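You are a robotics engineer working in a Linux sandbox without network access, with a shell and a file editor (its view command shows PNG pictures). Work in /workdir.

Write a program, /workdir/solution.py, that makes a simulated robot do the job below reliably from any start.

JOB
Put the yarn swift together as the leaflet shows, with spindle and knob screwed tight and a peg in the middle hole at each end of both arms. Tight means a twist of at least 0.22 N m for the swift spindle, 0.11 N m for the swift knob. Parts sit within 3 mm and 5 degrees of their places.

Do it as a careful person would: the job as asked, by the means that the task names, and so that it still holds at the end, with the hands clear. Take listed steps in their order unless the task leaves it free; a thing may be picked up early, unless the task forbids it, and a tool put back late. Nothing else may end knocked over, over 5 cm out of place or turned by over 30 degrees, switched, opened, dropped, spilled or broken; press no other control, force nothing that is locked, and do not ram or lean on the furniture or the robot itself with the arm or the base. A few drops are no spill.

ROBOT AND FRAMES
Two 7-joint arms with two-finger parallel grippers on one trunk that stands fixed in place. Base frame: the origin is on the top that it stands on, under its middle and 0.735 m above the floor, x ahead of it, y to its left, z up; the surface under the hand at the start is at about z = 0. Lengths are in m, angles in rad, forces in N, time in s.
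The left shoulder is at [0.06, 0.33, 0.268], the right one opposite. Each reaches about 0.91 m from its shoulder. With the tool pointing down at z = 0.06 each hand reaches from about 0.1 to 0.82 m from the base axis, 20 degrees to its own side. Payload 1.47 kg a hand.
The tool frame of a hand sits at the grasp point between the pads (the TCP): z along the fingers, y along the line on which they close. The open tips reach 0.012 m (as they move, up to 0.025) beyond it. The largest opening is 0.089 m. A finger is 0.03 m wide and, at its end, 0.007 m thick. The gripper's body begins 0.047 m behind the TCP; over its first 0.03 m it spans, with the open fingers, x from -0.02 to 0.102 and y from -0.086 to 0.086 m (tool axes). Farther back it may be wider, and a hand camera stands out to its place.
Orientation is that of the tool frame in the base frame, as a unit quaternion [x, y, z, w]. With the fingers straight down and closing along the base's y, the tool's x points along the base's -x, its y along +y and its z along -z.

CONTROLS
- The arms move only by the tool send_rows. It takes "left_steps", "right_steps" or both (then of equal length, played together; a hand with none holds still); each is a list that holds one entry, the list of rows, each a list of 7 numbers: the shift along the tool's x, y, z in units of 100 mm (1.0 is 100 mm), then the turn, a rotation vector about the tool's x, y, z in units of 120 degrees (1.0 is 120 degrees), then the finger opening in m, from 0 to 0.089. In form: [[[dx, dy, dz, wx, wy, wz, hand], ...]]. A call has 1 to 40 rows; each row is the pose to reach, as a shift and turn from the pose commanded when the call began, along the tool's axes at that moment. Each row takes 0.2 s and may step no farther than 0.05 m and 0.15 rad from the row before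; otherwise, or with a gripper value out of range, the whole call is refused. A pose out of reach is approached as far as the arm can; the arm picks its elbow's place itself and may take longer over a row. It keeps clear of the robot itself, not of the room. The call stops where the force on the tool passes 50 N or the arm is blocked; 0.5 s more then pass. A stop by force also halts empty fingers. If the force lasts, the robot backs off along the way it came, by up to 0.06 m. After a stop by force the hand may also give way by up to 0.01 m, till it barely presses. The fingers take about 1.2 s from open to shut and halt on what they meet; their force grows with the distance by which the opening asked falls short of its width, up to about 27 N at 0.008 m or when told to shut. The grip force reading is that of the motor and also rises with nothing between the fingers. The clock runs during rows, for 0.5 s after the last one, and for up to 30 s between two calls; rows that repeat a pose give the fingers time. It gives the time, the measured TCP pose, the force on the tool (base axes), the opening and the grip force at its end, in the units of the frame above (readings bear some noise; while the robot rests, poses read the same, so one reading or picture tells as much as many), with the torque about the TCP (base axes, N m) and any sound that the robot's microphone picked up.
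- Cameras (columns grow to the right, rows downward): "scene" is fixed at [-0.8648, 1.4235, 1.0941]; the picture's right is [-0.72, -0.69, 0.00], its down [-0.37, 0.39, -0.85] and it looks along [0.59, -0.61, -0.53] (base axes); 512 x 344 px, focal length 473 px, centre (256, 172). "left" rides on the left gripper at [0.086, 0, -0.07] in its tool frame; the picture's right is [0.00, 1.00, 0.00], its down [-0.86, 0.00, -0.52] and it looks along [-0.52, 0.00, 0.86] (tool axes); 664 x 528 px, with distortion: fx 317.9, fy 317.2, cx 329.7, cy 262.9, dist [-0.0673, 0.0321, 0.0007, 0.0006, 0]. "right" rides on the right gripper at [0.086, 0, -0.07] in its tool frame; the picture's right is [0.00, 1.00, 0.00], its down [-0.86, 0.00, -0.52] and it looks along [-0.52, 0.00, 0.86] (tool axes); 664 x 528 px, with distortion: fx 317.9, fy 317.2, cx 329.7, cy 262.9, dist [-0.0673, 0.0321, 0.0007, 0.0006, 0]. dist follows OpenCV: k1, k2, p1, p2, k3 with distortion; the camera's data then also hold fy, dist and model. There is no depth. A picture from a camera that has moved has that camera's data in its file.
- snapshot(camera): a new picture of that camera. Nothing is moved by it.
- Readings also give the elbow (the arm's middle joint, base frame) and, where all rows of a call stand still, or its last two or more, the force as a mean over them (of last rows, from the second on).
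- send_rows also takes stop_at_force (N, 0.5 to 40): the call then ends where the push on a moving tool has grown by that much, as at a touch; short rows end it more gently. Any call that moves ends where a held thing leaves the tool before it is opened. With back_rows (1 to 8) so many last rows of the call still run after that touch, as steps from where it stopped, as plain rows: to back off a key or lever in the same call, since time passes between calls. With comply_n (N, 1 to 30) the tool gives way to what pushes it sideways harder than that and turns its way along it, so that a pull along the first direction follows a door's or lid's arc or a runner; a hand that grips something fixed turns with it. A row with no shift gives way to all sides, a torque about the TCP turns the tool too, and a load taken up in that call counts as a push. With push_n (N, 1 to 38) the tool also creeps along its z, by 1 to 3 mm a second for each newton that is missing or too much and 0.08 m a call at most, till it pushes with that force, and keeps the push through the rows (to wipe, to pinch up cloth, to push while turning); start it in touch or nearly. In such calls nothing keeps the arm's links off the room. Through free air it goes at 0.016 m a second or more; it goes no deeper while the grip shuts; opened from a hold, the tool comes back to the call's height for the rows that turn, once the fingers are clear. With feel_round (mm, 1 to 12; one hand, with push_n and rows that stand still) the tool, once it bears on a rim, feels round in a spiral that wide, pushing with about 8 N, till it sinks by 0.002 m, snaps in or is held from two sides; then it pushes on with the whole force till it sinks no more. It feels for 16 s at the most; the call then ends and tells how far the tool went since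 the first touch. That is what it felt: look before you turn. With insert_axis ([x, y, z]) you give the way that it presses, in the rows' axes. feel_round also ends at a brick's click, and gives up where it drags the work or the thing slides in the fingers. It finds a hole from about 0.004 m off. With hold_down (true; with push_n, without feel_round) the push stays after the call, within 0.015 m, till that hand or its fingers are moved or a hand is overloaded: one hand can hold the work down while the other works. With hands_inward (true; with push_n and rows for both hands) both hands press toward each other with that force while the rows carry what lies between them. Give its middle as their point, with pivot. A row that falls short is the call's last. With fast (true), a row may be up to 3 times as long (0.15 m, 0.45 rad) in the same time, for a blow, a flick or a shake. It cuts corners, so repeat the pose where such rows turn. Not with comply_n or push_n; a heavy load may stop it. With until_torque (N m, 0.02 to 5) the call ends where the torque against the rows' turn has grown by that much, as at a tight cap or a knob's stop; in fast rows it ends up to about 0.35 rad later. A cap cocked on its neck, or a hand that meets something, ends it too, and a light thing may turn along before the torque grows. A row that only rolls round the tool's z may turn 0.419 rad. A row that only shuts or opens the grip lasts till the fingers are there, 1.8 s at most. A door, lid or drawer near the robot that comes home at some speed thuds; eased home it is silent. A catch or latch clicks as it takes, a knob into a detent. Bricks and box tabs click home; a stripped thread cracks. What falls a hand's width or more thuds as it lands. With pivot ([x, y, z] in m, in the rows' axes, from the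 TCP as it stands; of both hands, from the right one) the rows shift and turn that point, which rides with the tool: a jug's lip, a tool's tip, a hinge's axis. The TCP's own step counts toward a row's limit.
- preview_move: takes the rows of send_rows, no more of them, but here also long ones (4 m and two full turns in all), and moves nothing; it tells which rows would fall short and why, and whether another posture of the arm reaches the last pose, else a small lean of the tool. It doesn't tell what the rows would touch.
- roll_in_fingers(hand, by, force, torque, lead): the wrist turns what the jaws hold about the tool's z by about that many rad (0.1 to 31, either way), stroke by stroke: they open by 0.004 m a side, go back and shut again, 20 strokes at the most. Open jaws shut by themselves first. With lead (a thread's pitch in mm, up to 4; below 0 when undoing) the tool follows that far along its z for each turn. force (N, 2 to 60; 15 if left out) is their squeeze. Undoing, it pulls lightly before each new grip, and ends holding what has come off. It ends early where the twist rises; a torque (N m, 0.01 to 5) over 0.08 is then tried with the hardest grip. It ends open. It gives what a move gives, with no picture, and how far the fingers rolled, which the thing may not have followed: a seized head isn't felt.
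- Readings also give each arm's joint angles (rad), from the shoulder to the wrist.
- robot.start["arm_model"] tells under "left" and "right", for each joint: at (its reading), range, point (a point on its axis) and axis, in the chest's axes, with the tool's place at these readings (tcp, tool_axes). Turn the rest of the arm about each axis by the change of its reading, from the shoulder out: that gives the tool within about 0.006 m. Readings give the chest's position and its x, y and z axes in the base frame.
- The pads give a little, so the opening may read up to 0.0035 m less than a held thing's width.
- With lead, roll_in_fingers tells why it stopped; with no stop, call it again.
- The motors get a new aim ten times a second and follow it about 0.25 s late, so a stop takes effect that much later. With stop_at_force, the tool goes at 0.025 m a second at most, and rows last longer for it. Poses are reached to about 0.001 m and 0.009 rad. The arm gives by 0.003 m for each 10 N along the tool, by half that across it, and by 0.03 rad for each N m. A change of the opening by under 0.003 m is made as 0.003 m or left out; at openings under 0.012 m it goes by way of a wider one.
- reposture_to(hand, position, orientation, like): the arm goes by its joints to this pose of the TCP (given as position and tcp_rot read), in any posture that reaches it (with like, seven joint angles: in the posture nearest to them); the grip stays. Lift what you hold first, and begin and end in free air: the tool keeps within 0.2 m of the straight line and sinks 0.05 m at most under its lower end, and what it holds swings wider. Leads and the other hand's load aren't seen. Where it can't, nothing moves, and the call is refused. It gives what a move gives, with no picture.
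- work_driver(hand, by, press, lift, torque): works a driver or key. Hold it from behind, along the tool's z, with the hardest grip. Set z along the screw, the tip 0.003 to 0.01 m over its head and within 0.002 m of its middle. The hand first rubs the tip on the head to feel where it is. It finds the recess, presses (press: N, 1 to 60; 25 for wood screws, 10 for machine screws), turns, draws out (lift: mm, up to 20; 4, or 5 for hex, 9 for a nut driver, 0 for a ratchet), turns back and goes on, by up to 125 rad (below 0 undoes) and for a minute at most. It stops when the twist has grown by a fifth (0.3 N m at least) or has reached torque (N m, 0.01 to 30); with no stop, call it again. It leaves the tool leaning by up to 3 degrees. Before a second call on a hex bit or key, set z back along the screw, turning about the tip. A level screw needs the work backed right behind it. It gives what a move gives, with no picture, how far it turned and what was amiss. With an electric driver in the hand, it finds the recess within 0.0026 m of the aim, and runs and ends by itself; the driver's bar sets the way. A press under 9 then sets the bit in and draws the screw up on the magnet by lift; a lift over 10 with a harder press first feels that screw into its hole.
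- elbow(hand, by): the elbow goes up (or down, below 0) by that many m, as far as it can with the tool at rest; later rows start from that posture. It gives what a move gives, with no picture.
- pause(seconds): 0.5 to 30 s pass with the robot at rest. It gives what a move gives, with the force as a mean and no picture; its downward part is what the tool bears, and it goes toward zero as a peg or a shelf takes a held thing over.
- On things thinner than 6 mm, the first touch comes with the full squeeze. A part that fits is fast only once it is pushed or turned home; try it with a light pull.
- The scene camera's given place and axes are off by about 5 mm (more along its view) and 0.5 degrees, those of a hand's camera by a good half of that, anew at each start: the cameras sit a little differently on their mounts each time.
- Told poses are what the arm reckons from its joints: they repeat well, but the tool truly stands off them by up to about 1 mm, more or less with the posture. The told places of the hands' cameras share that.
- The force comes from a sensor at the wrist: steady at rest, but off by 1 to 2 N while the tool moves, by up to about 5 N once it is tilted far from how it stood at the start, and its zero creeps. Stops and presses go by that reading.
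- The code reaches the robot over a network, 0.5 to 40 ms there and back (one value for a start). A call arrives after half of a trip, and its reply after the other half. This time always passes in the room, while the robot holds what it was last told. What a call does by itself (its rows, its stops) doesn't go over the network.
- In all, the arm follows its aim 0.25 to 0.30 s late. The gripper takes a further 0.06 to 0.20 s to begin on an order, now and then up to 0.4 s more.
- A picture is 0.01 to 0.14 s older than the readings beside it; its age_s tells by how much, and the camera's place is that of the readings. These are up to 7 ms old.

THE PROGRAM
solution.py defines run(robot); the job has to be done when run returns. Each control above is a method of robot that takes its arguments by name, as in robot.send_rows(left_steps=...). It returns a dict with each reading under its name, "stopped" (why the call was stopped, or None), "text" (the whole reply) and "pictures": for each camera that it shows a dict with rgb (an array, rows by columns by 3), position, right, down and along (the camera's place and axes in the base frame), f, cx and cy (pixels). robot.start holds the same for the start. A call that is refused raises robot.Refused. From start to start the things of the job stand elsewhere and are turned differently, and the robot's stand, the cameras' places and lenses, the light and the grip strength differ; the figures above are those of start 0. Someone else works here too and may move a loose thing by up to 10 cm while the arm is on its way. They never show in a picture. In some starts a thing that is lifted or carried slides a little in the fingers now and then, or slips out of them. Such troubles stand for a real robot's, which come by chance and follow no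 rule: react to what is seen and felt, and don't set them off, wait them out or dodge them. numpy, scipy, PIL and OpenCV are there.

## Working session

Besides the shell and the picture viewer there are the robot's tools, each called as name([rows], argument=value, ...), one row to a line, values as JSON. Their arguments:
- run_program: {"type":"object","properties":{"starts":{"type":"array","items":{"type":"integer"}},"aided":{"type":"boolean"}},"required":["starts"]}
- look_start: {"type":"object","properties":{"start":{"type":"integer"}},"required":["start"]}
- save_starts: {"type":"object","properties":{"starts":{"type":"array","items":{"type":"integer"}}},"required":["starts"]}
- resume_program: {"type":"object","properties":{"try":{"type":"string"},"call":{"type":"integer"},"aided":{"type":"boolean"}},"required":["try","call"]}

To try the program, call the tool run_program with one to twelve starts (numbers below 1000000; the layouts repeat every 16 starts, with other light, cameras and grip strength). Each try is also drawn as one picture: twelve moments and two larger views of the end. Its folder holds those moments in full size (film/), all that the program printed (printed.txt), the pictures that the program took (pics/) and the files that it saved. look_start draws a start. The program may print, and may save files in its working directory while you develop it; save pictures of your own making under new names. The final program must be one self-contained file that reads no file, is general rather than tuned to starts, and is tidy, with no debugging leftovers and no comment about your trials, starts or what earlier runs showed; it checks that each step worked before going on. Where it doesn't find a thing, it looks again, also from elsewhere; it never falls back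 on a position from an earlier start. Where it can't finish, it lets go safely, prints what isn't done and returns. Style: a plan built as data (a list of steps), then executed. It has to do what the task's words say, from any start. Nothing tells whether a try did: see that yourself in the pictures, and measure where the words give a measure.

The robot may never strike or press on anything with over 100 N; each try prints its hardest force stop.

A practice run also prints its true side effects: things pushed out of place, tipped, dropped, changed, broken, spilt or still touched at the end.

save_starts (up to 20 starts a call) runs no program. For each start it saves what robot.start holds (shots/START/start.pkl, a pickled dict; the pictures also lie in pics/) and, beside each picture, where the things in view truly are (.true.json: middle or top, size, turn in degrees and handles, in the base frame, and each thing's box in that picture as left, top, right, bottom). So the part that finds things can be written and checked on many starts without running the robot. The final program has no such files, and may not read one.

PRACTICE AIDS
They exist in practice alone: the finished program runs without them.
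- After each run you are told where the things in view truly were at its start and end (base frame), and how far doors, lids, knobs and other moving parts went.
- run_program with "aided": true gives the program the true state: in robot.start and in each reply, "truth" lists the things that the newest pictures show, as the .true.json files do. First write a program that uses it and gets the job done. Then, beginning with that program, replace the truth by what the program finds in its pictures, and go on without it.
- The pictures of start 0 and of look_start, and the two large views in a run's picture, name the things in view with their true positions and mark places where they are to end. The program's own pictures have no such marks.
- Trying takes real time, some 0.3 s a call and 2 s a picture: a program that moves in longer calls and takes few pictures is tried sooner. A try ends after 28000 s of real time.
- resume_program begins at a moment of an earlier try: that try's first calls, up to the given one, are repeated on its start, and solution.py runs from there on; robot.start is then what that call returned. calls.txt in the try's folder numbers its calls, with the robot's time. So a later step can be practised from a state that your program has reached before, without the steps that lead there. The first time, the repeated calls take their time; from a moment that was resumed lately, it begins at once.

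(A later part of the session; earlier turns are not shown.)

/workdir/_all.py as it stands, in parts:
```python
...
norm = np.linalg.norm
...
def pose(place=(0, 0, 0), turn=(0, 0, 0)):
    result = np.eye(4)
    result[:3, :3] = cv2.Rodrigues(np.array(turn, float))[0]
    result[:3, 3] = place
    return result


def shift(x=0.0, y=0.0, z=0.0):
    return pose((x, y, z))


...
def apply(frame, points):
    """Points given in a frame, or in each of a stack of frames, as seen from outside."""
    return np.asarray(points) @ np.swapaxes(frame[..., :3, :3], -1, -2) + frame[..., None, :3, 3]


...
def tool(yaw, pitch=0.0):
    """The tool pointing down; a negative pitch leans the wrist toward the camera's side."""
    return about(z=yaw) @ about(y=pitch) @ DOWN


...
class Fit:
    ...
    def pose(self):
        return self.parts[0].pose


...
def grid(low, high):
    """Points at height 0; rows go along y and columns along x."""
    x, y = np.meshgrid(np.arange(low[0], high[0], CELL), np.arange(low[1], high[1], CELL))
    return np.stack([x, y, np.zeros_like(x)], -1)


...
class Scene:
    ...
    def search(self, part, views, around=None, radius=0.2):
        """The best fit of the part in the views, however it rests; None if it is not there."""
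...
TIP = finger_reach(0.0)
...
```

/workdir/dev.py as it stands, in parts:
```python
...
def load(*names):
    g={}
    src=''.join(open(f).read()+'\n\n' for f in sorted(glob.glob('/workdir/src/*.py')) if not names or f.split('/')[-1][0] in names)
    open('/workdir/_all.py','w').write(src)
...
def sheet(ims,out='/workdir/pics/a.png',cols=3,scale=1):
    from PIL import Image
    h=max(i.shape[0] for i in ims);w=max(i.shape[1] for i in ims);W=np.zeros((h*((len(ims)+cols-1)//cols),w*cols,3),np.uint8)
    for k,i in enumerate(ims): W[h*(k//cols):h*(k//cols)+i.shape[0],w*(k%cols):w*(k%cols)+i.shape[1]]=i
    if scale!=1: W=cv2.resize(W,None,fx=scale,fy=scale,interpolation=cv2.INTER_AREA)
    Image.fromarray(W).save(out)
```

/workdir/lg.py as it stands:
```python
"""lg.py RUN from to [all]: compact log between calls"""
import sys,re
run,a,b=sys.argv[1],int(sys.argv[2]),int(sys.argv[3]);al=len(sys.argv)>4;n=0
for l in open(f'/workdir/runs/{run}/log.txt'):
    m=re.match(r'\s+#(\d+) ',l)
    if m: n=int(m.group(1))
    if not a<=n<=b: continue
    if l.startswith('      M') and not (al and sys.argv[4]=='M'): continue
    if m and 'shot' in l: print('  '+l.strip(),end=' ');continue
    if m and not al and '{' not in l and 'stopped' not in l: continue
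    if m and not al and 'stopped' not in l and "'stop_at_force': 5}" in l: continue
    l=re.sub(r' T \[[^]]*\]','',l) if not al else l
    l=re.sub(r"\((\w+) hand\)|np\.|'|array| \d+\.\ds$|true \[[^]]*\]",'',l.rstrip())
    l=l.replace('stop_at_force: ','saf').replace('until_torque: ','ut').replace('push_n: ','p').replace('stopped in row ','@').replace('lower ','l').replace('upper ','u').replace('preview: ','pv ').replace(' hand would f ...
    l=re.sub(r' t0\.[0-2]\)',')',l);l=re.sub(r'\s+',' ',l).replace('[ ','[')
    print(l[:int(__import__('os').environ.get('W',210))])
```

```bash
cd /workdir && cat > pv.py <<'E'
import pickle,sys,re,numpy as np
O=pickle.load(open(f'/workdir/runs/{sys.argv[1]}/pv.pkl','rb'))
print(len(O),'ok time',np.mean([o[-1] for o in O if o[8].startswith('every')]),'bad time',np.mean([o[-1] for o in O if not o[8].startswith('every')]))
def cat(o):
    t=o[8]
    if t.startswith('every'): return 'OK'
    if t.startswith('refused'): return 'rf'
    rows=[int(x) for x in re.search(r'short: row ([\d, ]+)',t).group(1).replace(' ','').split(',') if x]
    c='a' if 'other arm' in t else 'b' if "robot's body" in t else 's' if 'itself' in t else 'j' if 'joint' in t else 'r'
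    if o[7] not in rows: c=c.upper()
    return c+('+' if 'another posture' in t else ' ')
keys=[]
for o in O:
    if o[:3] not in keys: keys.append(o[:3])
for k in keys:
    print(k); print('        '+' '.join('%3d'%d for d in range(0,360,30)))
    for p in (-.65,-.45,-.25,0,.25,.45,.65):
        print('%6.2f  '%p+' '.join('%3s'%next((cat(o) for o in O if o[:3]==k and o[4]==p and abs(o[3]-np.radians(d))<1e-3),'.') for d in range(0,360,30)))
seen=set()
for o in O:
    t=re.sub(r'[\d.]+(, [\d.]+)*','N',o[8])
    if t not in seen: seen.add(t);print(o[8][:420])
E
python pv.py 019_start15
```

```text
556 ok time 0.21908236867156478 bad time 0.9284991525014241
(0.059, 0.249, 'left')
          0  30  60  90 120 150 180 210 240 270 300 330
 -0.65   b   b   b   b+  b   b   b   b   j    .  b   b 
 -0.45   b   b   b   b+  b   b   b    .   .   .   .   .
 -0.25    .  b   b   b   b   b    .   .   .   .   .   .
  0.00    .   .   .   .   .   .   .   .   .   .   .   .
  0.25    .   .   .   .   .   .   .  b   b   b   b   b 
  0.45   b    .   .   .   .   .  b   b   b   b   b   b 
  0.65   b   b   j    .  b   b   b   b   b   b   b   b 
(0.059, 0.249, 'right')
          0  30  60  90 120 150 180 210 240 270 300 330
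 -0.65   a   b   b   j+  b   b   b   a   b    .  a   a 
 -0.45   a   a   b   OK  b   a   a    .   .   .   .   .
 -0.25    .  a   a   a   a   a    .   .   .   .   .   .
  0.00    .   .   .   .   .   .   .   .   .   .   .   .
  0.25    .   .   .   .   .   .   .  a   a   a   a   a 
  0.45   a    .   .   .   .   .  a   b   a   a   a   a 
  0.65   a   a   b    .  a   a   a   a   a   a   a   a 
(0.127, 0.239, 'left')
          0  30  60  90 120 150 180 210 240 270 300 330
 -0.65   b   b   b+  OK  OK  OK  b   b   b    .   .   .
 -0.45    .  b   b   OK  OK  OK  b   b   b    .   .   .
 -0.25    .  b   b   b+  OK  OK  b   b    .   .   .   .
  0.00    .   .   .   .   .   .   .   .   .   .   .   .
  0.25   b   b    .   .   .   .   .  b   b   b   b   b 
  0.45   b   b   b    .   .   .   .  b   b   b   b   b 
  0.65   b   b   b    .   .   .  b   b   b+  OK  OK  OK
(0.127, 0.239, 'right')
          0  30  60  90 120 150 180 210 240 270 300 330
 -0.65   a   b   b+  OK  OK  OK  b   b   r    .   .   .
 -0.45    .  b   b   OK  OK  OK  b   b   b    .   .   .
 -0.25    .  a   a   A+  A+  a   a   a    .   .   .   .
  0.00    .   .   .   .   .   .   .   .   .   .   .   .
  0.25   a   a    .   .   .   .   .  a   a   a   a   b 
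  0.45   b   b   b    .   .   .   .  a   b   b   a   a 
  0.65   b   b   r    .   .   .  a   b   b+  OK  OK  OK
(0.199, 0.237, 'left')
          0  30  60  90 120 150 180 210 240 270 300 330
 -0.65    .  b   OK  OK  OK  OK  OK  OK  OK  j    .   .
 -0.45    .  j   OK  OK  OK  OK  OK  OK  b   j    .   .
 -0.25    .  j   OK  OK  OK  OK  OK  OK  b   j+   .   .
  0.00   j+  j+  j+  j+  j+  j+  j+  j+  j+  j+  b+  b 
  0.25   OK  OK  b   j+   .   .   .  j   OK  OK  OK  OK
  0.45   OK  OK  b   j    .   .   .  j   OK  OK  OK  OK
  0.65   OK  OK  OK  j    .   .   .  b   OK  OK  OK  OK
(0.199, 0.237, 'right')
          0  30  60  90 120 150 180 210 240 270 300 330
 -0.65    .  b   OK  OK  OK  OK  OK  R+   .   .   .   .
 -0.45    .  a   OK  OK  OK  OK  OK  OK  b   a    .   .
 -0.25    .  a   OK  OK  OK  OK  OK  OK  b   a    .   .
  0.00   a   a   a   a   a   a   a   a   a   a   a   b 
  0.25   OK  OK  b   a    .   .   .  a   A+  OK  OK  OK
  0.45   OK  OK  b   a    .   .   .  a   OK  OK  OK  OK
  0.65   OK  R+   .   .   .   .   .  b   OK  OK  OK  OK
(0.156, 0.381, 'left')
          0  30  60  90 120 150 180 210 240 270 300 330
 -0.65    .   .   .  b   b   b   OK  OK  OK  b   b   b 
 -0.45    .   .   .  b   b   b   OK  OK  OK  b   b    .
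 -0.25    .   .   .   .  b   b   b+  OK  b+  b   b    .
  0.00    .   .   .   .   .   .   .   .   .   .   .   .
  0.25   b   b   b   b   b    .   .   .   .   .  b   b 
  0.45   b   b   b   b   b    .   .   .   .  b   b   b 
  0.65   OK  OK  OK  b   b   b    .   .   .  b   b   b 
(0.156, 0.381, 'right')
          0  30  60  90 120 150 180 210 240 270 300 330
 -0.65    .   .   .  b   b   b    .   .   .   .   .   .
 -0.45    .   .   .  a   b   b   r    .   .   .   .   .
 -0.25    .   .   .   .  a   a   r    .   .   .   .   .
  0.00    .   .   .   .   .   .   .   .   .   .   .   .
  0.25   a    .   .   .   .   .   .   .   .   .  b   a 
  0.45   r    .   .   .   .   .   .   .   .  a   b   b 
  0.65    .   .   .   .   .   .   .   .   .  a   b   b 
(0.112, 0.441, 'left')
          0  30  60  90 120 150 180 210 240 270 300 330
 -0.65   b    .   .   .  b   b   b+  OK  OK  OK  OK  b 
 -0.45   b    .   .   .   .  b   b   OK  OK  OK  OK  b 
 -0.25    .   .   .   .   .  b   b   OK  OK  OK  b+  b 
  0.00    .   .   .   .   .   .   .   .   .   .   .   .
  0.25   b   b   b   b   b+  b    .   .   .   .   .  b 
  0.45   b   OK  OK  OK  OK  b   b    .   .   .   .  b 
  0.65   b+  OK  OK  OK  OK  b   b    .   .   .  b   b 
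(0.112, 0.441, 'right')
          0  30  60  90 120 150 180 210 240 270 300 330
 -0.65    .   .   .   .  b   b    .   .   .   .   .   .
 -0.45    .   .   .   .   .  b    .   .   .   .   .   .
 -0.25    .   .   .   .   .  r    .   .   .   .   .   .
  0.00    .   .   .   .   .   .   .   .   .   .   .   .
  0.25    .   .   .   .   .   .   .   .   .   .   .  r 
  0.45    .   .   .   .   .   .   .   .   .   .   .  b 
  0.65    .   .   .   .   .   .   .   .   .   .  b   b 
(0.21, 0.286, 'left')
          0  30  60  90 120 150 180 210 240 270 300 330
 -0.65    .  j   b   OK  OK  OK  OK  OK  OK  b   j    .
 -0.45    .   .  b   OK  OK  OK  OK  OK  OK  b    .   .
 -0.25    .   .  b   OK  OK  OK  OK  OK  b   j    .   .
  0.00   b   j+  j   j   j+  j+  j+  j+  j   j   j+  b 
  0.25   OK  OK  OK  j    .   .   .   .  b   OK  OK  OK
  0.45   OK  OK  OK  b    .   .   .   .  b   OK  OK  OK
  0.65   OK  OK  OK  b   j    .   .  j   b   OK  OK  OK
(0.21, 0.286, 'right')
          0  30  60  90 120 150 180 210 240 270 300 330
 -0.65    .  a   b   OK  OK  OK  OK   .   .   .   .   .
 -0.45    .   .  a   OK  OK  OK  OK  R+   .   .   .   .
 -0.25    .   .  a   OK  OK  OK  OK  OK  b   a    .   .
  0.00   b   a   a   a   a   a   a   a   a   a   a   b 
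  0.25   OK  OK  b   a    .   .   .   .  a   A+  OK  OK
  0.45   OK  R+   .   .   .   .   .   .  a   OK  OK  OK
  0.65   OK   .   .   .   .   .   .  a   b   OK  OK  OK
left hand would fall short: row 12, 13, 14, 15, 16, 17, 18 (row 12: the arm would meet the robot's body; short by 0.008 m and 0.035 rad; no clear posture reaches the last pose from here)
left hand would fall short: row 14, 15, 16, 17 (row 14: joint 2, 4 at its end (1 is at the shoulder); short by 0.051 m and 0.0 rad; no clear posture reaches the last pose from here)
left hand would fall short: row 8, 12, 13 (row 8: the arm would meet the robot's body; short by 0.005 m and 0.017 rad; no clear posture reaches the last pose from here; it does with the tool turned by [0.192, 0.175, 0.052] rad about the base axes)
left hand would fall short: row 10, 11, 12, 13, 14, 15 (row 10: the arm would meet the robot's body; short by 0.007 m and 0.017 rad; another posture of the arm reaches the last pose)
left hand would fall short: row 14, 15 (row 14: the arm would meet the robot's body; short by 0.016 m and 0.0 rad; no clear posture reaches the last pose from here; it does with the tool turned by [0.209, -0.367, -0.314] rad about the base axes)
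right hand would fall short: row 13, 14, 15, 16 (row 13: the arm would meet the other arm; short by 0.093 m and 0.314 rad; no clear posture reaches the last pose from here)
right hand would fall short: row 16, 17, 18 (row 16: the arm would meet the robot's body; short by 0.031 m and 0.0 rad; no clear posture reaches the last pose from here)
right hand would fall short: row 18, 19 (row 18: the arm would meet the robot's body; short by 0.049 m and 0.017 rad; no clear posture reaches the last pose from here; it does with the tool turned by [0.087, -0.227, -0.105] rad about the base axes)
right hand would fall short: row 15, 16, 17 (row 15: the arm would meet the other arm; short by 0.052 m and 0.017 rad; no clear posture reaches the last pose from here; it does with the tool turned by [0.192, 0.175, 0.052] rad about the base axes)
every row is in reach
right hand would fall short: row 18, 19, 20 (row 18: joint 1 at its end (1 is at the shoulder); short by 0.029 m and 0.0 rad; another posture of the arm reaches the last pose)
right hand would fall short: row 11, 12, 13 (row 11: the arm would meet the other arm; short by 0.046 m and 0.0 rad; no clear posture reaches the last pose from here; it does with the tool turned by [0.087, -0.227, -0.105] rad about the base axes)
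left hand would fall short: row 16, 17 (row 16: the arm would meet the robot's body; short by 0.011 m and 0.0 rad; no clear posture reaches the last pose from here; it does with the tool turned by [0.297, 0.367, -0.227] rad about the base axes)
left hand would fall short: row 16, 17 (row 16: the arm would meet the robot's body; short by 0.006 m and 0.0 rad; no clear posture reaches the last pose from here; it does with the tool turned by [-0.052, 0.244, 0.087] rad about the base axes)
right hand would fall short: row 16, 17 (row 16: the arm would meet the robot's body; short by 0.013 m and 0.0 rad; no clear posture reaches the last pose from here; it does with the tool turned by [0.0, 0.262, 0.0] rad about the base axes)
right hand would fall short: row 18, 19 (row 18: the arm would meet the robot's body; short by 0.016 m and 0.0 rad; another posture of the arm reaches the last pose)
right hand would fall short: row 16, 17, 18, 19 (row 16: the arm is stretched; short by 0.07 m and 0.785 rad; no clear posture reaches the last pose from here)
right hand would fall short: row 12 (row 12: the arm would meet the other arm; short by 0.027 m and 0.0 rad; another posture of the arm reaches the last pose)
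right hand would fall short: row 13, 14 (row 13: the arm would meet the other arm; short by 0.073 m and 0.0 rad; no clear posture reaches the last pose from here; it does with the tool turned by [-0.052, 0.244, 0.087] rad about the base axes)
left hand would fall short: row 13 (row 13: joint 2, 4 at its end (1 is at the shoulder); short by 0.028 m and 0.0 rad; another posture of the arm reaches the last pose)
left hand would fall short: row 13, 14 (row 13: joint 2, 4 at its end (1 is at the shoulder); short by 0.008 m and 0.0 rad; no clear posture reaches the last pose from here; it does with the tool turned by [-0.122, 0.227, 0.0] rad about the base axes)
left hand would fall short: row 15 (row 15: joint 2, 4 at its end (1 is at the shoulder); short by 0.051 m and 0.0 rad; no clear posture reaches the last pose from here; it does with the tool turned by [0.052, 0.244, 0.087] rad about the base axes)
left hand would fall short: row 13 (row 13: the arm would meet the robot's body; short by 0.006 m and 0.0 rad; no clear posture reaches the last pose from here; it does with the tool turned by [-0.07, 0.244, -0.052] rad about the base axes)
left hand would fall short: row 12, 13 (row 12: joint 2, 4 at its end (1 is at the shoulder); short by 0.038 m and 0.0 rad; no clear posture reaches the last pose from here; it does with the tool turned by [0.0, 0.227, -0.122] rad about the base axes)
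right hand would fall short: row 15, 16 (row 15: the arm is stretched; short by 0.057 m and 0.314 rad; another posture of the arm reaches the last pose)
right hand would fall short: row 16 (row 16: the arm would meet the robot's body; short by 0.012 m and 0.0 rad; no clear posture reaches the last pose from here; it does with the tool turned by [0.122, 0.227, -0.07] rad about the base axes)
right hand would fall short: row 12, 13 (row 12: the arm would meet the other arm; short by 0.031 m and 0.0 rad; no clear posture reaches the last pose from here; it does with the tool turned by [0.0, 0.262, -0.07] rad about the base axes)
right hand would fall short: row 12, 13 (row 12: the arm would meet the robot's body; short by 0.016 m and 0.0 rad; no clear posture reaches the last pose from here; it does with the tool turned by [-0.07, 0.244, 0.0] rad about the base axes)
right hand would fall short: row 14, 15 (row 14: the arm is stretched; short by 0.058 m and 0.0 rad; no clear posture reaches the last pose from here; it does with the tool turned by [0.349, 0.367, -0.087] rad about the base axes)
left hand would fall short: row 8, 9 (row 8: the arm would meet the robot's body; short by 0.011 m and 0.0 rad; no clear posture reaches the last pose from here; it does with the tool turned by [-0.471, -0.157, -0.157] rad about the base axes)
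```

```bash
cd /workdir && python - <<'E'
from dev import *
ims=[]
for s in (5,2,8,0):
    im=cv2.imread(f'shots/{s}/pics/000_scene.png')[:,:,::-1]
    ims.append(cv2.resize(im,None,fx=1.3,fy=1.3))
sheet(ims,cols=2)
E
```

```text
(no output)
```

View /workdir/pics/a.png

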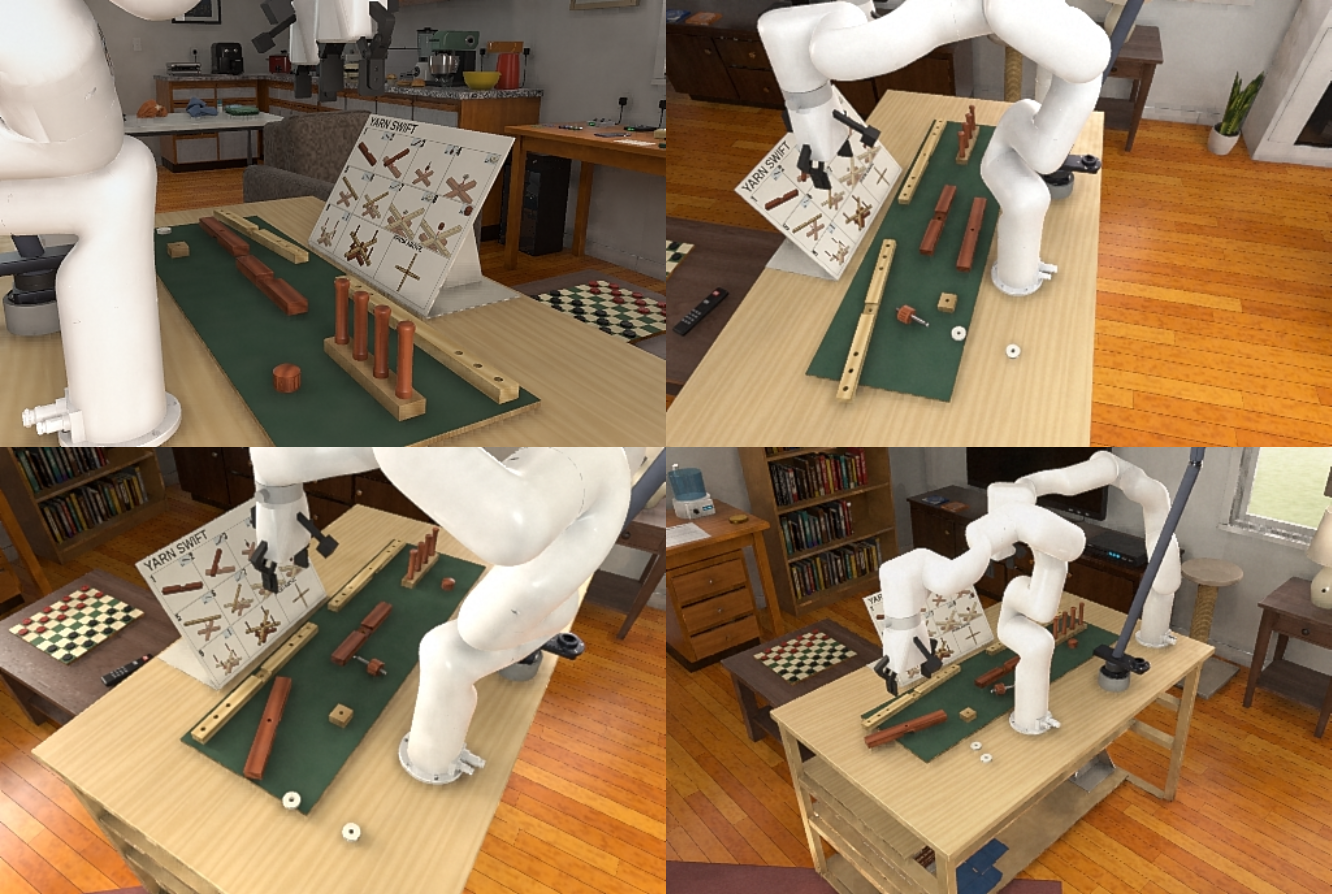

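```bash
cd /workdir && cat > pv2.py <<'E'
from dev import *
import re
O=pickle.load(open('/workdir/runs/019_start15/pv.pkl','rb'))
def cat(o):
    t=o[8]
    if t.startswith('every'): return 'OK'
    return 'a' if 'other arm' in t else 'b' if "robot's body" in t else 'j' if 'joint' in t else 'r'
C=np.array([.06,.33])
import matplotlib; matplotlib.use('Agg'); import matplotlib.pyplot as plt
fig,ax=plt.subplots(2,2,figsize=(13,10))
for o in O:
    tcp=pose((o[0],o[1],.004))@tool(o[3],o[4])@shift(0,0,.003-TIP)
    ends=apply(tcp,[(0,y,-.09) for y in np.linspace(-.05,.05,5)]+[(x,0,-.09) for x in np.linspace(0,.06,4)])
    d1=norm(ends[:,:2]-C,axis=1).min();d2=norm(apply(tcp,[(0,0,-.3)])[0,:2]-C);d0=norm(apply(tcp,[(0,0,-.09)])[0,:2]-C)
    c={'OK':'g','a':'r','b':'b','j':'m','r':'k'}[cat(o)]
    ax[0,int(o[2]=='right')].plot(d1+np.random.randn()*.0004,d2+np.random.randn()*.001,c+'.')
    ax[1,int(o[2]=='right')].plot(d0+np.random.randn()*.0004,d2+np.random.randn()*.001,c+'.')
for a in ax.ravel(): a.grid()
plt.tight_layout();plt.savefig('pics/a.png',dpi=85)
E
python pv2.py
```

```text
Traceback (most recent call last):
  File "/workdir/pv2.py", line 9, in <module>
    import matplotlib; matplotlib.use('Agg'); import matplotlib.pyplot as plt
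    ^^^^^^^^^^^^^^^^^
ModuleNotFoundError: No module named 'matplotlib'
```

View /workdir/pics/a.png

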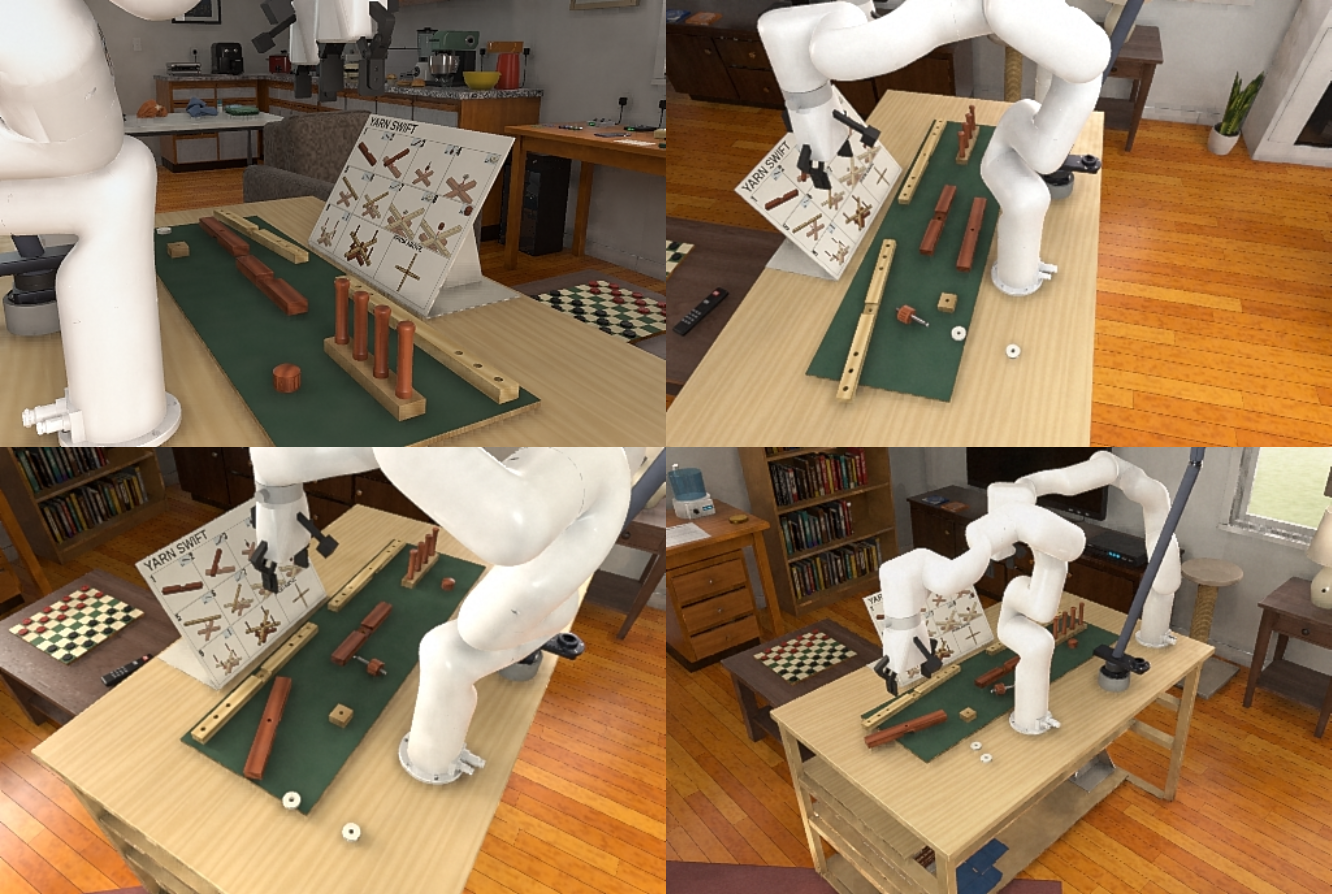

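```bash
cd /workdir && cat > pv2.py <<'E'
from dev import *
O=pickle.load(open('/workdir/runs/019_start15/pv.pkl','rb'))
def cat(o):
    t=o[8]
    if t.startswith('every'): return 'OK'
    return 'a' if 'other arm' in t else 'b' if "robot's body" in t else 'j' if 'joint' in t else 'r'
C=np.array([.06,.33])
T=np.array([pose((o[0],o[1],.004))@tool(o[3],o[4])@shift(0,0,.003-TIP) for o in O]);K=np.array([cat(o) for o in O]);side=np.array([o[2] for o in O])
d2=norm(apply(T,[(0,0,-.3)])[:,0,:2]-C,axis=1)
for s in ('left','right'):
    for lo in np.arange(.13,.3,.01):
        m=(side==s)&(d2>=lo)&(d2<lo+.01);print(s,'%.2f'%lo,{k:int((K[m]==k).sum()) for k in ('OK','a','b','j','r')})
res=[]
m=(d2>0.2)&((K=='OK')|(K=='b'))
for zb in (-.04,-.06,-.08,-.1,-.12,-.15):
  for yw in (0,.02,.04,.06,.08,.1):
    for x0 in (0,-.02,-.04):
      for x1 in (0,.03,.06,.1):
        P=np.array([(x,0,zb) for x in np.linspace(x0,x1,5)]+[(0,y,zb) for y in np.linspace(-yw,yw,9)])
        d=norm(apply(T[m],P)[...,:2]-C,axis=2).min(1);ok=K[m]=='OK'
        e,th=min((int(((d>t)!=ok).sum()),t) for t in np.arange(.03,.2,.002));res.append((e,zb,yw,x0,x1,round(th,3),round(d[ok].min(),3)))
print(m.sum());[print(r) for r in sorted(res)[:8]]
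print([r for r in sorted(res) if r[2]==0 and r[3]==0 and r[4]==0][:3])
E
python pv2.py
```

```text
left 0.13 {'OK': 0, 'a': 0, 'b': 14, 'j': 6, 'r': 0}
left 0.14 {'OK': 0, 'a': 0, 'b': 8, 'j': 4, 'r': 0}
left 0.15 {'OK': 0, 'a': 0, 'b': 12, 'j': 14, 'r': 0}
left 0.16 {'OK': 0, 'a': 0, 'b': 22, 'j': 12, 'r': 0}
left 0.17 {'OK': 0, 'a': 0, 'b': 14, 'j': 2, 'r': 0}
left 0.18 {'OK': 4, 'a': 0, 'b': 22, 'j': 0, 'r': 0}
left 0.19 {'OK': 6, 'a': 0, 'b': 12, 'j': 0, 'r': 0}
left 0.20 {'OK': 1, 'a': 0, 'b': 1, 'j': 0, 'r': 0}
left 0.21 {'OK': 4, 'a': 0, 'b': 24, 'j': 0, 'r': 0}
left 0.22 {'OK': 6, 'a': 0, 'b': 10, 'j': 0, 'r': 0}
left 0.23 {'OK': 13, 'a': 0, 'b': 5, 'j': 0, 'r': 0}
left 0.24 {'OK': 10, 'a': 0, 'b': 8, 'j': 0, 'r': 0}
left 0.25 {'OK': 5, 'a': 0, 'b': 1, 'j': 0, 'r': 0}
left 0.26 {'OK': 6, 'a': 0, 'b': 10, 'j': 0, 'r': 0}
left 0.27 {'OK': 8, 'a': 0, 'b': 6, 'j': 0, 'r': 0}
left 0.28 {'OK': 4, 'a': 0, 'b': 0, 'j': 0, 'r': 0}
left 0.29 {'OK': 14, 'a': 0, 'b': 0, 'j': 0, 'r': 0}
right 0.13 {'OK': 0, 'a': 13, 'b': 3, 'j': 0, 'r': 0}
right 0.14 {'OK': 0, 'a': 6, 'b': 2, 'j': 0, 'r': 2}
right 0.15 {'OK': 0, 'a': 22, 'b': 2, 'j': 0, 'r': 0}
right 0.16 {'OK': 0, 'a': 26, 'b': 4, 'j': 0, 'r': 0}
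right 0.17 {'OK': 0, 'a': 5, 'b': 3, 'j': 0, 'r': 0}
right 0.18 {'OK': 1, 'a': 7, 'b': 7, 'j': 0, 'r': 3}
right 0.19 {'OK': 1, 'a': 6, 'b': 5, 'j': 0, 'r': 0}
right 0.20 {'OK': 0, 'a': 0, 'b': 0, 'j': 0, 'r': 0}
right 0.21 {'OK': 4, 'a': 5, 'b': 13, 'j': 0, 'r': 0}
right 0.22 {'OK': 7, 'a': 1, 'b': 6, 'j': 0, 'r': 0}
right 0.23 {'OK': 8, 'a': 0, 'b': 2, 'j': 0, 'r': 0}
right 0.24 {'OK': 6, 'a': 3, 'b': 3, 'j': 0, 'r': 2}
right 0.25 {'OK': 1, 'a': 1, 'b': 0, 'j': 0, 'r': 0}
right 0.26 {'OK': 4, 'a': 2, 'b': 6, 'j': 0, 'r': 0}
right 0.27 {'OK': 4, 'a': 1, 'b': 2, 'j': 1, 'r': 2}
right 0.28 {'OK': 2, 'a': 0, 'b': 0, 'j': 0, 'r': 0}
right 0.29 {'OK': 10, 'a': 0, 'b': 0, 'j': 0, 'r': 0}
266
(7, -0.04, 0.04, 0, 0.03, np.float64(0.12), np.float64(0.108))
(7, -0.04, 0.06, -0.02, 0.03, np.float64(0.11), np.float64(0.09))
(8, -0.08, 0.04, 0, 0.03, np.float64(0.136), np.float64(0.125))
(8, -0.06, 0.04, 0, 0.03, np.float64(0.128), np.float64(0.117))
(8, -0.04, 0.06, 0, 0.03, np.float64(0.11), np.float64(0.105))
(10, -0.04, 0.04, -0.02, 0.03, np.float64(0.118), np.float64(0.09))
(11, -0.1, 0.02, 0, 0, np.float64(0.158), np.float64(0.134))
(11, -0.08, 0.04, -0.02, 0.03, np.float64(0.132), np.float64(0.107))
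[(15, -0.12, 0, 0, 0, np.float64(0.178), np.float64(0.143)), (17, -0.1, 0, 0, 0, np.float64(0.168), np.float64(0.134)), (17, -0.08, 0, 0, 0, np.float64(0.16), np.float64(0.125))]
```

```bash
cd /workdir && W=200 python lg.py 017_start8 100 150 all | grep -E "ut0|sight|===" | cut -c1-200; echo; W=200 python lg.py 017_start8 270 310 all | grep -E "ut0|sight|===" | cut -c1-200; grep -n "def steady" -A75 runs/016_start8/solution.py | head -110
```

```text
  #100 shot 25 left  sight_swift (sh0.83, [(lfoot, 0.84, (338.5 99.3 9.2 y90.2)), (ufoot, 0.80, (338.5 99.3 9.2 y-179.7)), (spindle, 1.00, (338.5 99.3 37.5 y45.0))], err [-1.5 -0.7 0.2] y-90 t0)
=== STEP 3 call 100
=== screw spindle
  #103 shot 26 left  sight_swift (sh0.95, [(lfoot, 0.98, (340.5 100.6 10.3 y90.2)), (ufoot, 0.93, (340.5 100.6 10.3 y-179.8)), (spindle, 0.97, (340.4 100.6 38.6 y44.9))], err [0.5 0.6 1.3] y-90 t0)
 #107 235s send l n40 {p7, ut0.15} [341.1 100.2 71.5] w33.7 F [-0.9 -0.5 7.2] T [0.19 0.06 0.02]
 #112 251s send l n40 {p7, ut0.15} [340.3 99.9 69.9] w34.1 F [-2. 0.7 6.1] T [0.03 0.12 0.03]
 #117 267s send l n40 {p7, ut0.15} [340.2 99.9 69. ] w33.7 F [-1.3 0.7 7.8] T [0.15 0.14 0.02]
 #122 283s send l n40 {p7, ut0.15} [340.1 99.8 67.6] w33.2 F [-2.6 -0.4 6.8] T [0.06 0.15 0.04]
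 #127 298s send l n40 {p7, ut0.15} [340.7 99.7 66.8] w33.2 F [-2.8 1.6 7.8] T [0.13 0.09 0.03]
 #132 314s send l n40 {p7, ut0.15} [340.2 99.5 66.7] w33.2 F [-2.9 -1. 6.2] T [0.12 0.25 0.02]
 #137 329s send l n40 {p7, ut0.15} [340.3 99.4 65.1] w33.7 F [-0.6 -0.5 0.9] T [0.11 0.03 -0.14] @33 : TORQUE
 #138 339s send l n40 {p20, ut0.4} [340.5 98.3 54.9] w33.7 F [-1. -0.4 0.7] T [0.1 0.07 -0.08] @32 : TORQUE
  #141 shot 27 left  sight_swift (sh0.85, [(lfoot, 0.87, (341.6 99.8 9.8 y93.5)), (ufoot, 0.82, (341.6 99.8 9.8 y-176.5)), (spindle, 0.97, (341.6 99.8 31.8 y93.1))], err [-0.4 -0.2 0.8] y-86 t0)
=== STEP 4 call 141
=== put lring

 #271 557s send l n40 {p7, ut0.15} [343.2 99.5 133. ] w31.7 F [-2.2 2.7 7.4] T [-0.06 0.06 0.02]
 #276 573s send l n40 {p7, ut0.15} [343.3 99.5 132.1] w31.9 F [-2. 2.4 7.7] T [0.14 0.14 0.02]
 #281 590s send l n40 {p7, ut0.15} [342.9 99.7 130.9] w31.7 F [-2.9 0.4 7.1] T [0.12 0.12 0.02]
 #286 607s send l n40 {p7, ut0.15} [343.5 99.6 130.5] w31.9 F [-0.9 2.4 7. ] T [0.14 0.15 0.01]
 #291 623s send l n40 {p7, ut0.15} [343.6 99.5 129.3] w31.9 F [-1. 2.7 6.3] T [-0.12 0.1 0.02]
 #296 639s send l n40 {p7, ut0.15} [343. 99.6 128.6] w31.7 F [-2.7 0.6 6.9] T [0.12 0.16 0.01]
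 #301 656s send l n40 {p7, ut0.15} [344.3 99. 127. ] w31.7 F [0.2 2.9 6.6] T [-0.03 0.06 0.01]
 #306 666s send l n40 {p7, ut0.15} [345.2 99.3 127.5] w31.9 F [1.3 -0.7 0. ] T [0.08 0.03 -0.16] @11 : TORQUE
 #307 671s send l n40 {p12, ut0.24} [345.6 99. 127.4] w31.9 F [0.6 -0.3 0. ] T [0.04 0.1 -0.02] @14 : TORQUE
  #310 shot 49 left  sight_swift (sh0.88, [(lfoot, 0.98, (344.9 98.6 11.4 y93.5)), (ufoot, 0.74, (344.9 98.6 11.4 y-176.1)), (larm, 0.94, (344.7 98.7 65.8 y94.1)), (uarm, 0.77, (344.7 98.7 65.8 y-175.
=== STEP 10 call 310
=== put peg 1
1197:    def steady(self, holder, foot):
1198-        """Hold a foot by its end, leaning away from the middle."""
1199-        options = []
1200-        for end, pitch in itertools.product((0, PI), (-0.4, -0.25)):
1201-            tcp = foot.pose @ about(z=end) @ shift(0.1, 0, 0.017) @ tool(PI, pitch) @ shift(z=-0.015)
1202-            if Terrain(self.scene, 0.003, foot).clearance(apply(tcp, gripper_points(0.048))) > 0:
1203-                options.append((holder.strain(tcp) + pitch - 9 * holder.outward * (tcp[1, 3] - foot.pose[1, 3]),
1204-                                holder, tcp, HOVER))
1205-        grip = inv(foot.pose) @ self.first_in_reach(options, f'to hold the {foot.name}')[2]
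1206-        self.travel(holder, shift(z=HOVER) @ foot.pose @ grip)
1207-        holder.set_opening(0.048)
1208-        holder.glide(shift(z=HOVER) @ foot.pose @ grip)
1209-        if holder.lower((foot.pose @ grip)[2, 3], 5, 0.004):
1210-            raise Setback(f'the fingers met something on their way down to the {foot.name}')
1211-        holder.set_opening(0.0)
1212-
1213-
1214-@dataclass
1215-class Step:
1216-    action: object
1217-    part: str = None
1218-    on: str = None              # the part that it is placed by
1219-    offset: np.ndarray = None   # its place in that part's frame
1220-    entry: float = 0.0          # how far above its place it meets the rim or the tip
1221-    rest: float = 0.0           # how far above its place it comes to rest on a thread
1222-    torque: float = 0.0
1223-
1224-
1225-CROSSWISE = about(z=PI / 2)
1226-PARTS = {'lower foot': LOWER_FOOT, 'upper foot': UPPER_FOOT, 'lower arm': LOWER_ARM, 'upper arm': UPPER_ARM,
1227-         **{f'peg {k}': PEG for k in range(1, 5)}, 'spindle': SPINDLE, 'knob': KNOB,
1228-         'lower ring': RING, 'upper ring': RING, 'block': BLOCK}
1229-
1230-PLAN = [
1231-    Step(Job.take_stock),
1232-    Step(Job.put, 'upper foot', 'lower foot', CROSSWISE, entry=0.022),
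1233-    Step(Job.put, 'spindle', 'lower foot', shift(z=0.022), entry=0.0165, rest=0.0063),
1234-]
1235-
1236-
1237-def run(robot):
1238-    job = Job(robot, [Part(name, shape) for name, shape in PARTS.items()])
1239-    for step in PLAN:
1240-        step.action(job, step)
1241-
1242-RESUME_STATE='gASVrA0AAAAAAAB9lCiMBGNhbGyUS8WMBHN0ZXCUjAV0aWdodJSMBWJvYXJklIwWbnVtcHkuX2NvcmUubXVsdGlhcnJheZSMDF9yZWNvbnN0cnVjdJSTlIwFbnVtcHmUjAduZGFycmF5lJOUSwCFlEMBYpSHlFKUKEsBSwRLBIaUaAiMBWR0eXBllJOUjAJmOJSJiIeUUpQoSwOMATyUTk5OSv////9K/////0sAdJRiiUOAvI27yNRkYL/D2L9A+//vPzPXKqGsrkc/12mlQcPF1T/q4n6V+//vv7bB0AMkZGC/70rb6aPiPb9X3y4RQqC5P+deQ5Vcyj2//yf6GlG2R78VVPc7///vP7mqjeSFIRw/AAAAAAAAAAAAAAAAAAAAAAAAAAAAAAAAAAAAAAAA8D+UdJRijAVwYXJ0c5R9lCiMCmxvd2VyIGZvb3SUaAdoCksAhZRoDIeUUpQoSwFLBEsEhpRoFIlDgBSsWpz+63G/QuGGp+v/778+GerxJKhAP9Q/4pO58NU/1EApYeH/7z9v4xdLqe1xv2IH02UZ9mm/DBz5RT/nuT82vcRos/ppP5iB0mbDM0A/tz6rMvX/7z+eEmd2hTSDPwAAAAAAAAAAAAAAAAAAAAAAAAAAAAAAAAAAAAAAAPA/lHSUYoiGlIwKdXBwZXIgZm9vdJRoB2gKSwCFlGgMh5RSlChLAUsESwSGlGgUiUOA/zsJSnf/77+pxMbdcVyHPz4Z6vEkqEA/1D/ik7nw1T8/GBaUQl2Hv4ojvP1s/++/YgfTZRn2ab8MHPlFP+e5P3C5P5M08T4/vAQo4tMBar+3Pqsy9f/vP54SZ3aFNIM/AAAAAAAAAAAAAAAAAAAAAAAAAAAAAAAAAAAAAAAA8D+UdJRiiIaUjAlsb3dlciBhcm2UaAdoCksAhZRoDIeUUpQoSwFLBEsEhpRoFIlDgB6EYGLwrWw/f714IvP/77/HqhuNhtMdP0zEKLF8JN0/TkC7JPP/7z+GfVZ69K1sP7xujcefiBE/l21kXa4U1j+bpBn0U6MRv7h/RLfDwx0/mvZS+///7z8qAE4BnpiCPwAAAAAAAAAAAAAAAAAAAAAAAAAAAAAAAAAAAAAAAPA/lHSUYomGlIwJdXBwZXIgYXJtlGgHaApLAIWUaAyHlFKUKEsBSwRLBIaUaBSJQ4BNFxyprHZVv96L2SP+/++/PB4/5uR1L7+vkd2MJjfdP03zZNH8/+8/VA82w4N1Vb/rKDgAZNFSvxE4osT2WMK/bfPJWRHQUj9kB4eSXqgvv0eUa47+/+8/6jNSiQdAgz8AAAAAAAAAAAAAAAAAAAAAAAAAAAAAAAAAAAAAAADwP5R0lGKJhpSMBXBlZyAxlGgHaApLAIWUaAyHlFKUKEsBSwRLBIaUaBSJQ4DP4C2Dg/zvP3CUC2QO352/PVk7HraeCL8mN0L9cdfVP1pXZmgO350/0+3Cg4P87z/PV83p183TPi1TWCI0YdC/WFKE34qJCD9a7T0cjIrZvqnuZv///+8/sgA/cyqfmz8AAAAAAAAAAAAAAAAAAAAAAAAAAAAAAAAAAAAAAADwP5R0lGKJhpSMBXBlZyAylGgHaApLAIWUaAyHlFKUKEsBSwRLBIaUaBSJQ4BTjWPIJf/vP0PCPpj8io2/Go3oFP12Gb/vKQyMANvVP6uQFFf8io0/qc3TyiX/7z8SwtjhXy31vjzSTg4dd9O/BG64idyJGT8n8yKDqLTzPqeDW/3//+8/lqXSo5memz8AAAAAAAAAAAAAAAAAAAAAAAAAAAAAAAAAAAAAAADwP5R0lGKJhpSMBXBlZyAzlGgHaApLAIWUaAyHlFKUKEsBSwRLBIaUaBSJQ4DH1A+Xw/7vP2h5vfB4yZE/El4uyL7DF78Lc5JdcdrVP8fG3Ex5yZG/cglLmMP+7z8IIbLrx8YOv2c8cCGDa8S/wDW2UWZ+Fz+p7i1r8ZgPP75x3vz//+8/3ji0JUaemz8AAAAAAAAAAAAAAAAAAAAAAAAAAAAAAAAAAAAAAADwP5R0lGKJhpSMBXBlZyA0lGgHaApLAIWUaAyHlFKUKEsBSwRLBIaUaBSJQ4BH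g+AcjPzvP+GoNacjup0/X/BcoGA84T44GGgLHNzVP7Ynqqsjup2/n1aXHIz87z+5clwLgYUBP60LkF5kksq/Kqsv+k5j3r6hQpIGo6MBv4Obrv///+8/bFem33Kfmz8AAAAAAAAAAAAAAAAAAAAAAAAAAAAAAAAAAAAAAADwP5R0lGKJhpSMB3NwaW5kbGWUaAdoCksAhZRoDIeUUpQoSwFLBEsEhpRoFIlDgD4dFDWG03+/bJ3Pa8D/778+GerxJKhAP5TUtnvo8NU/W0KQIrb/7z9Pqz1sLNV/v2IH02UZ9mm/hrtTj63iuT8EeCe+Lv5pPyVu6brcsj8/tz6rMvX/7z/+ZToRsxCgPwAAAAAAAAAAAAAAAAAAAAAAAAAAAAAAAAAAAAAAAPA/lHSUYoiGlIwEa25vYpRoB2gKSwCFlGgMh5RSlChLAUsESwSGlGgUiUOApL1rian77z/4tPeO26igv9xaN0ngyuK+DYUucFp9zz+te5OP26igP/WtbImp++8/F0bdoouE4D7vcp7v/ojJv0HMGTa9PuI+vzDqEtge4b4FOPb////vPyfJWlO0WYI/AAAAAAAAAAAAAAAAAAAAAAAAAAAAAAAAAAAAAAAA8D+UdJRiiYaUjApsb3dlciByaW5nlGgHaApLAIWUaAyHlFKUKEsBSwRLBIaUaBSJQ4A1+HtE1P/vP9kiLB27c3q/GZRpbsXCzr5Bw+qDt/fMP6eQAxu7c3o/tPB3RNT/7z+flT3H1Nrhvg06fy+KwuE/lSAYYq44zz6hgnGgBc7hPkQY+v///+8/psahY/lqgj8AAAAAAAAAAAAAAAAAAAAAAAAAAAAAAAAAAAAAAADwP5R0lGKJhpSMCnVwcGVyIHJpbmeUaAdoCksAhZRoDIeUUpQoSwFLBEsEhpRoFIlDgGCNjor4/+8/3nFG6DnZZb+bLjOutBPSvuMATEe2orw/o6QZ6jnZZT84LI+K+P/vPyOoW99I0sk+ctRzYnWC4T9Ug0bT3wrSPuevbCTy6sm+iRL+////7z8AAO9SyRb7PgAAAAAAAAAAAAAAAAAAAAAAAAAAAAAAAAAAAAAAAPA/lHSUYomGlIwFYmxvY2uUaAdoCksAhZRoDIeUUpQoSwFLBEsEhpRoFIlDgOSEnZNX9u8/hmumfdRvlb/LKFRIqmymv5twyHKYFNA/a+Xoq+Iyhz+sgcEeckrvP8mNizFqwsq/ABOoyYLD1j8JGMNwEyuoP6qhV+kUqso/iRXAzPFC7z9ZWf02TPiDPwAAAAAAAAAAAAAAAAAAAAAAAAAAAAAAAAAAAAAAAPA/lHSUYomGlHWMBWhhbmRzlF2UKH2UKIwFbW91bnSUaAdoCksAhZRoDIeUUpQoSwFLBoWUaBSJQzCHW5w1XKNFv4D5AqSmcVy/inIi0omkg7/hIwfzU3FdP2u0X2RcIXE/JRUFsT47Yr+UdJRijANhaW2UaAdoCksAhZRoDIeUUpQoSwFLBEsEhpRoEYwCZjiUiYiHlFKUKEsDaBVOTk5K/////0r/////SwB0lGKJQ4DgTQhjI0MuP4uK1Or//+8/neL7FSr0JD/qAK6tAe/VP/DOem8whe0/WW+ad1vUI78PldVQ2LPYv7O/AqQfYso/0fWFJtiz2L9RmQL/swIvPx8AtG4whe2/L0dTUilRtz8AAAAAAAAAAAAAAAAAAAAAAAAAAAAAAAAAAAAAAADwP5R0lGKMB29wZW5pbmeURz+pmZmZmZmajARncmlwlGgHaApLAIWUaAyHlFKUKEsBSwRLBIaUaBSJQ4CK5zACyZrQPwqEeVOviJQ/Jml4H8fl7j+AaACnWfGHv34mOibYwJA/EL2OYc7977+SzH/LWsKQPwD6RqZElTG/e5DWHVnm7j9/7SDc76eHP61foqEFn9C/4IFICW3okT8AAAAAAAAAAAAAAAAAAAAAAAAAAAAAAAAAAAAAAADwP5R0lGKMCHRha2VuX2F0lGgHaApLAIWUaAyHlFKUKEsBSwRLBIaUaBSJQ4CIJ2FIW7DuP3I9SNSg/b6/BIsIXrBk0L/HKTqSy3/QP2wCbeQgy72/g9QgRrvD779Ehp34cRmhPyqpE9BE2Mg/6EwE5g2I0L+ILidTgixiv6/Xc/746e6/exSuR+F6pD8AAAAAAAAAAAAAAAAAAAAAAAAAAAAAAAAAAAAAAADwP5R0lGKMBGxvYWSUTnV9lChohmgHaApLAIWUaAyHlFKUKEsBSwaFlGgUiUMwO7fVPDzeRb9OTdgfUXlYv7ffIbQcVGU/ZtSoH2mfWz+1jNBa90B/P2GsdsvwYlg/lHSUYmiNaAdoCksAhZRoDIeUUpQoSwFLBEsEhpRolIlDgLpe5jEEhM8/TgGYic0D77+DOZaw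v9VSv6P6b7ZL69U//uGXd8kD77/1scNMFITPv32gBP1AqmA/L1G3aeXauT80qx7hg3hiv9bXnzPpGEQ/eqdYRvr/7788omHd1Iq8PwAAAAAAAAAAAAAAAAAAAAAAAAAAAAAAAAAAAAAAAPA/lHSUYmiYRz+pmZmZmZmaaJlOaKBOaKdOdWV1Lg=='
1243-RESUME_CALL=197
1244-RESUME_STEP=99
1245-STOP_STEP=99
1246-
1247-
1248-# ================================================================ DEV SHIM
1249-import pickle, base64, time, traceback, os
1250-np.set_printoptions(precision=4, suppress=True, linewidth=200)
1251-_LOG = open('log.txt', 'w')
1252-def log(*a):
1253-    print(*a, file=_LOG, flush=True)
1254-def _p(T):
1255-    if T is None: return 'None'
1256-    e = Rotation.from_matrix(T[:3, :3]).as_euler('ZYX', degrees=True)
1257-    return '(%.1f %.1f %.1f y%.1f t%.1f)' % (*(T[:3, 3] * 1000), e[0], np.degrees(tilt(T)))
1258-class _Robot:
1259-    def __init__(s, robot):
1260-        s._r = robot; s.start = robot.start; s.Refused = robot.Refused; s.n = RESUME_CALL; s.shots = []; s.truth = robot.start.get('truth'); s.t = 0
1261-    def __getattr__(s, name):
1262-        def f(**kw):
1263-            r = getattr(s._r, name)(**kw)
1264-            s.n += 1
1265-            if name == 'preview_move':
1266-                if not r['text'].startswith('every'): log('      preview:', r['text'][:170])
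1267-                return r
1268-            s.t = r.get('time', s.t)
1269-            if r.get('truth'): s.truth = r['truth']
1270-            if name != 'snapshot':
1271-                side = kw.get('hand') or ('left' if 'left_steps' in kw else 'right')
1272-                o = {k: v for k, v in kw.items() if 'steps' not in k}
```

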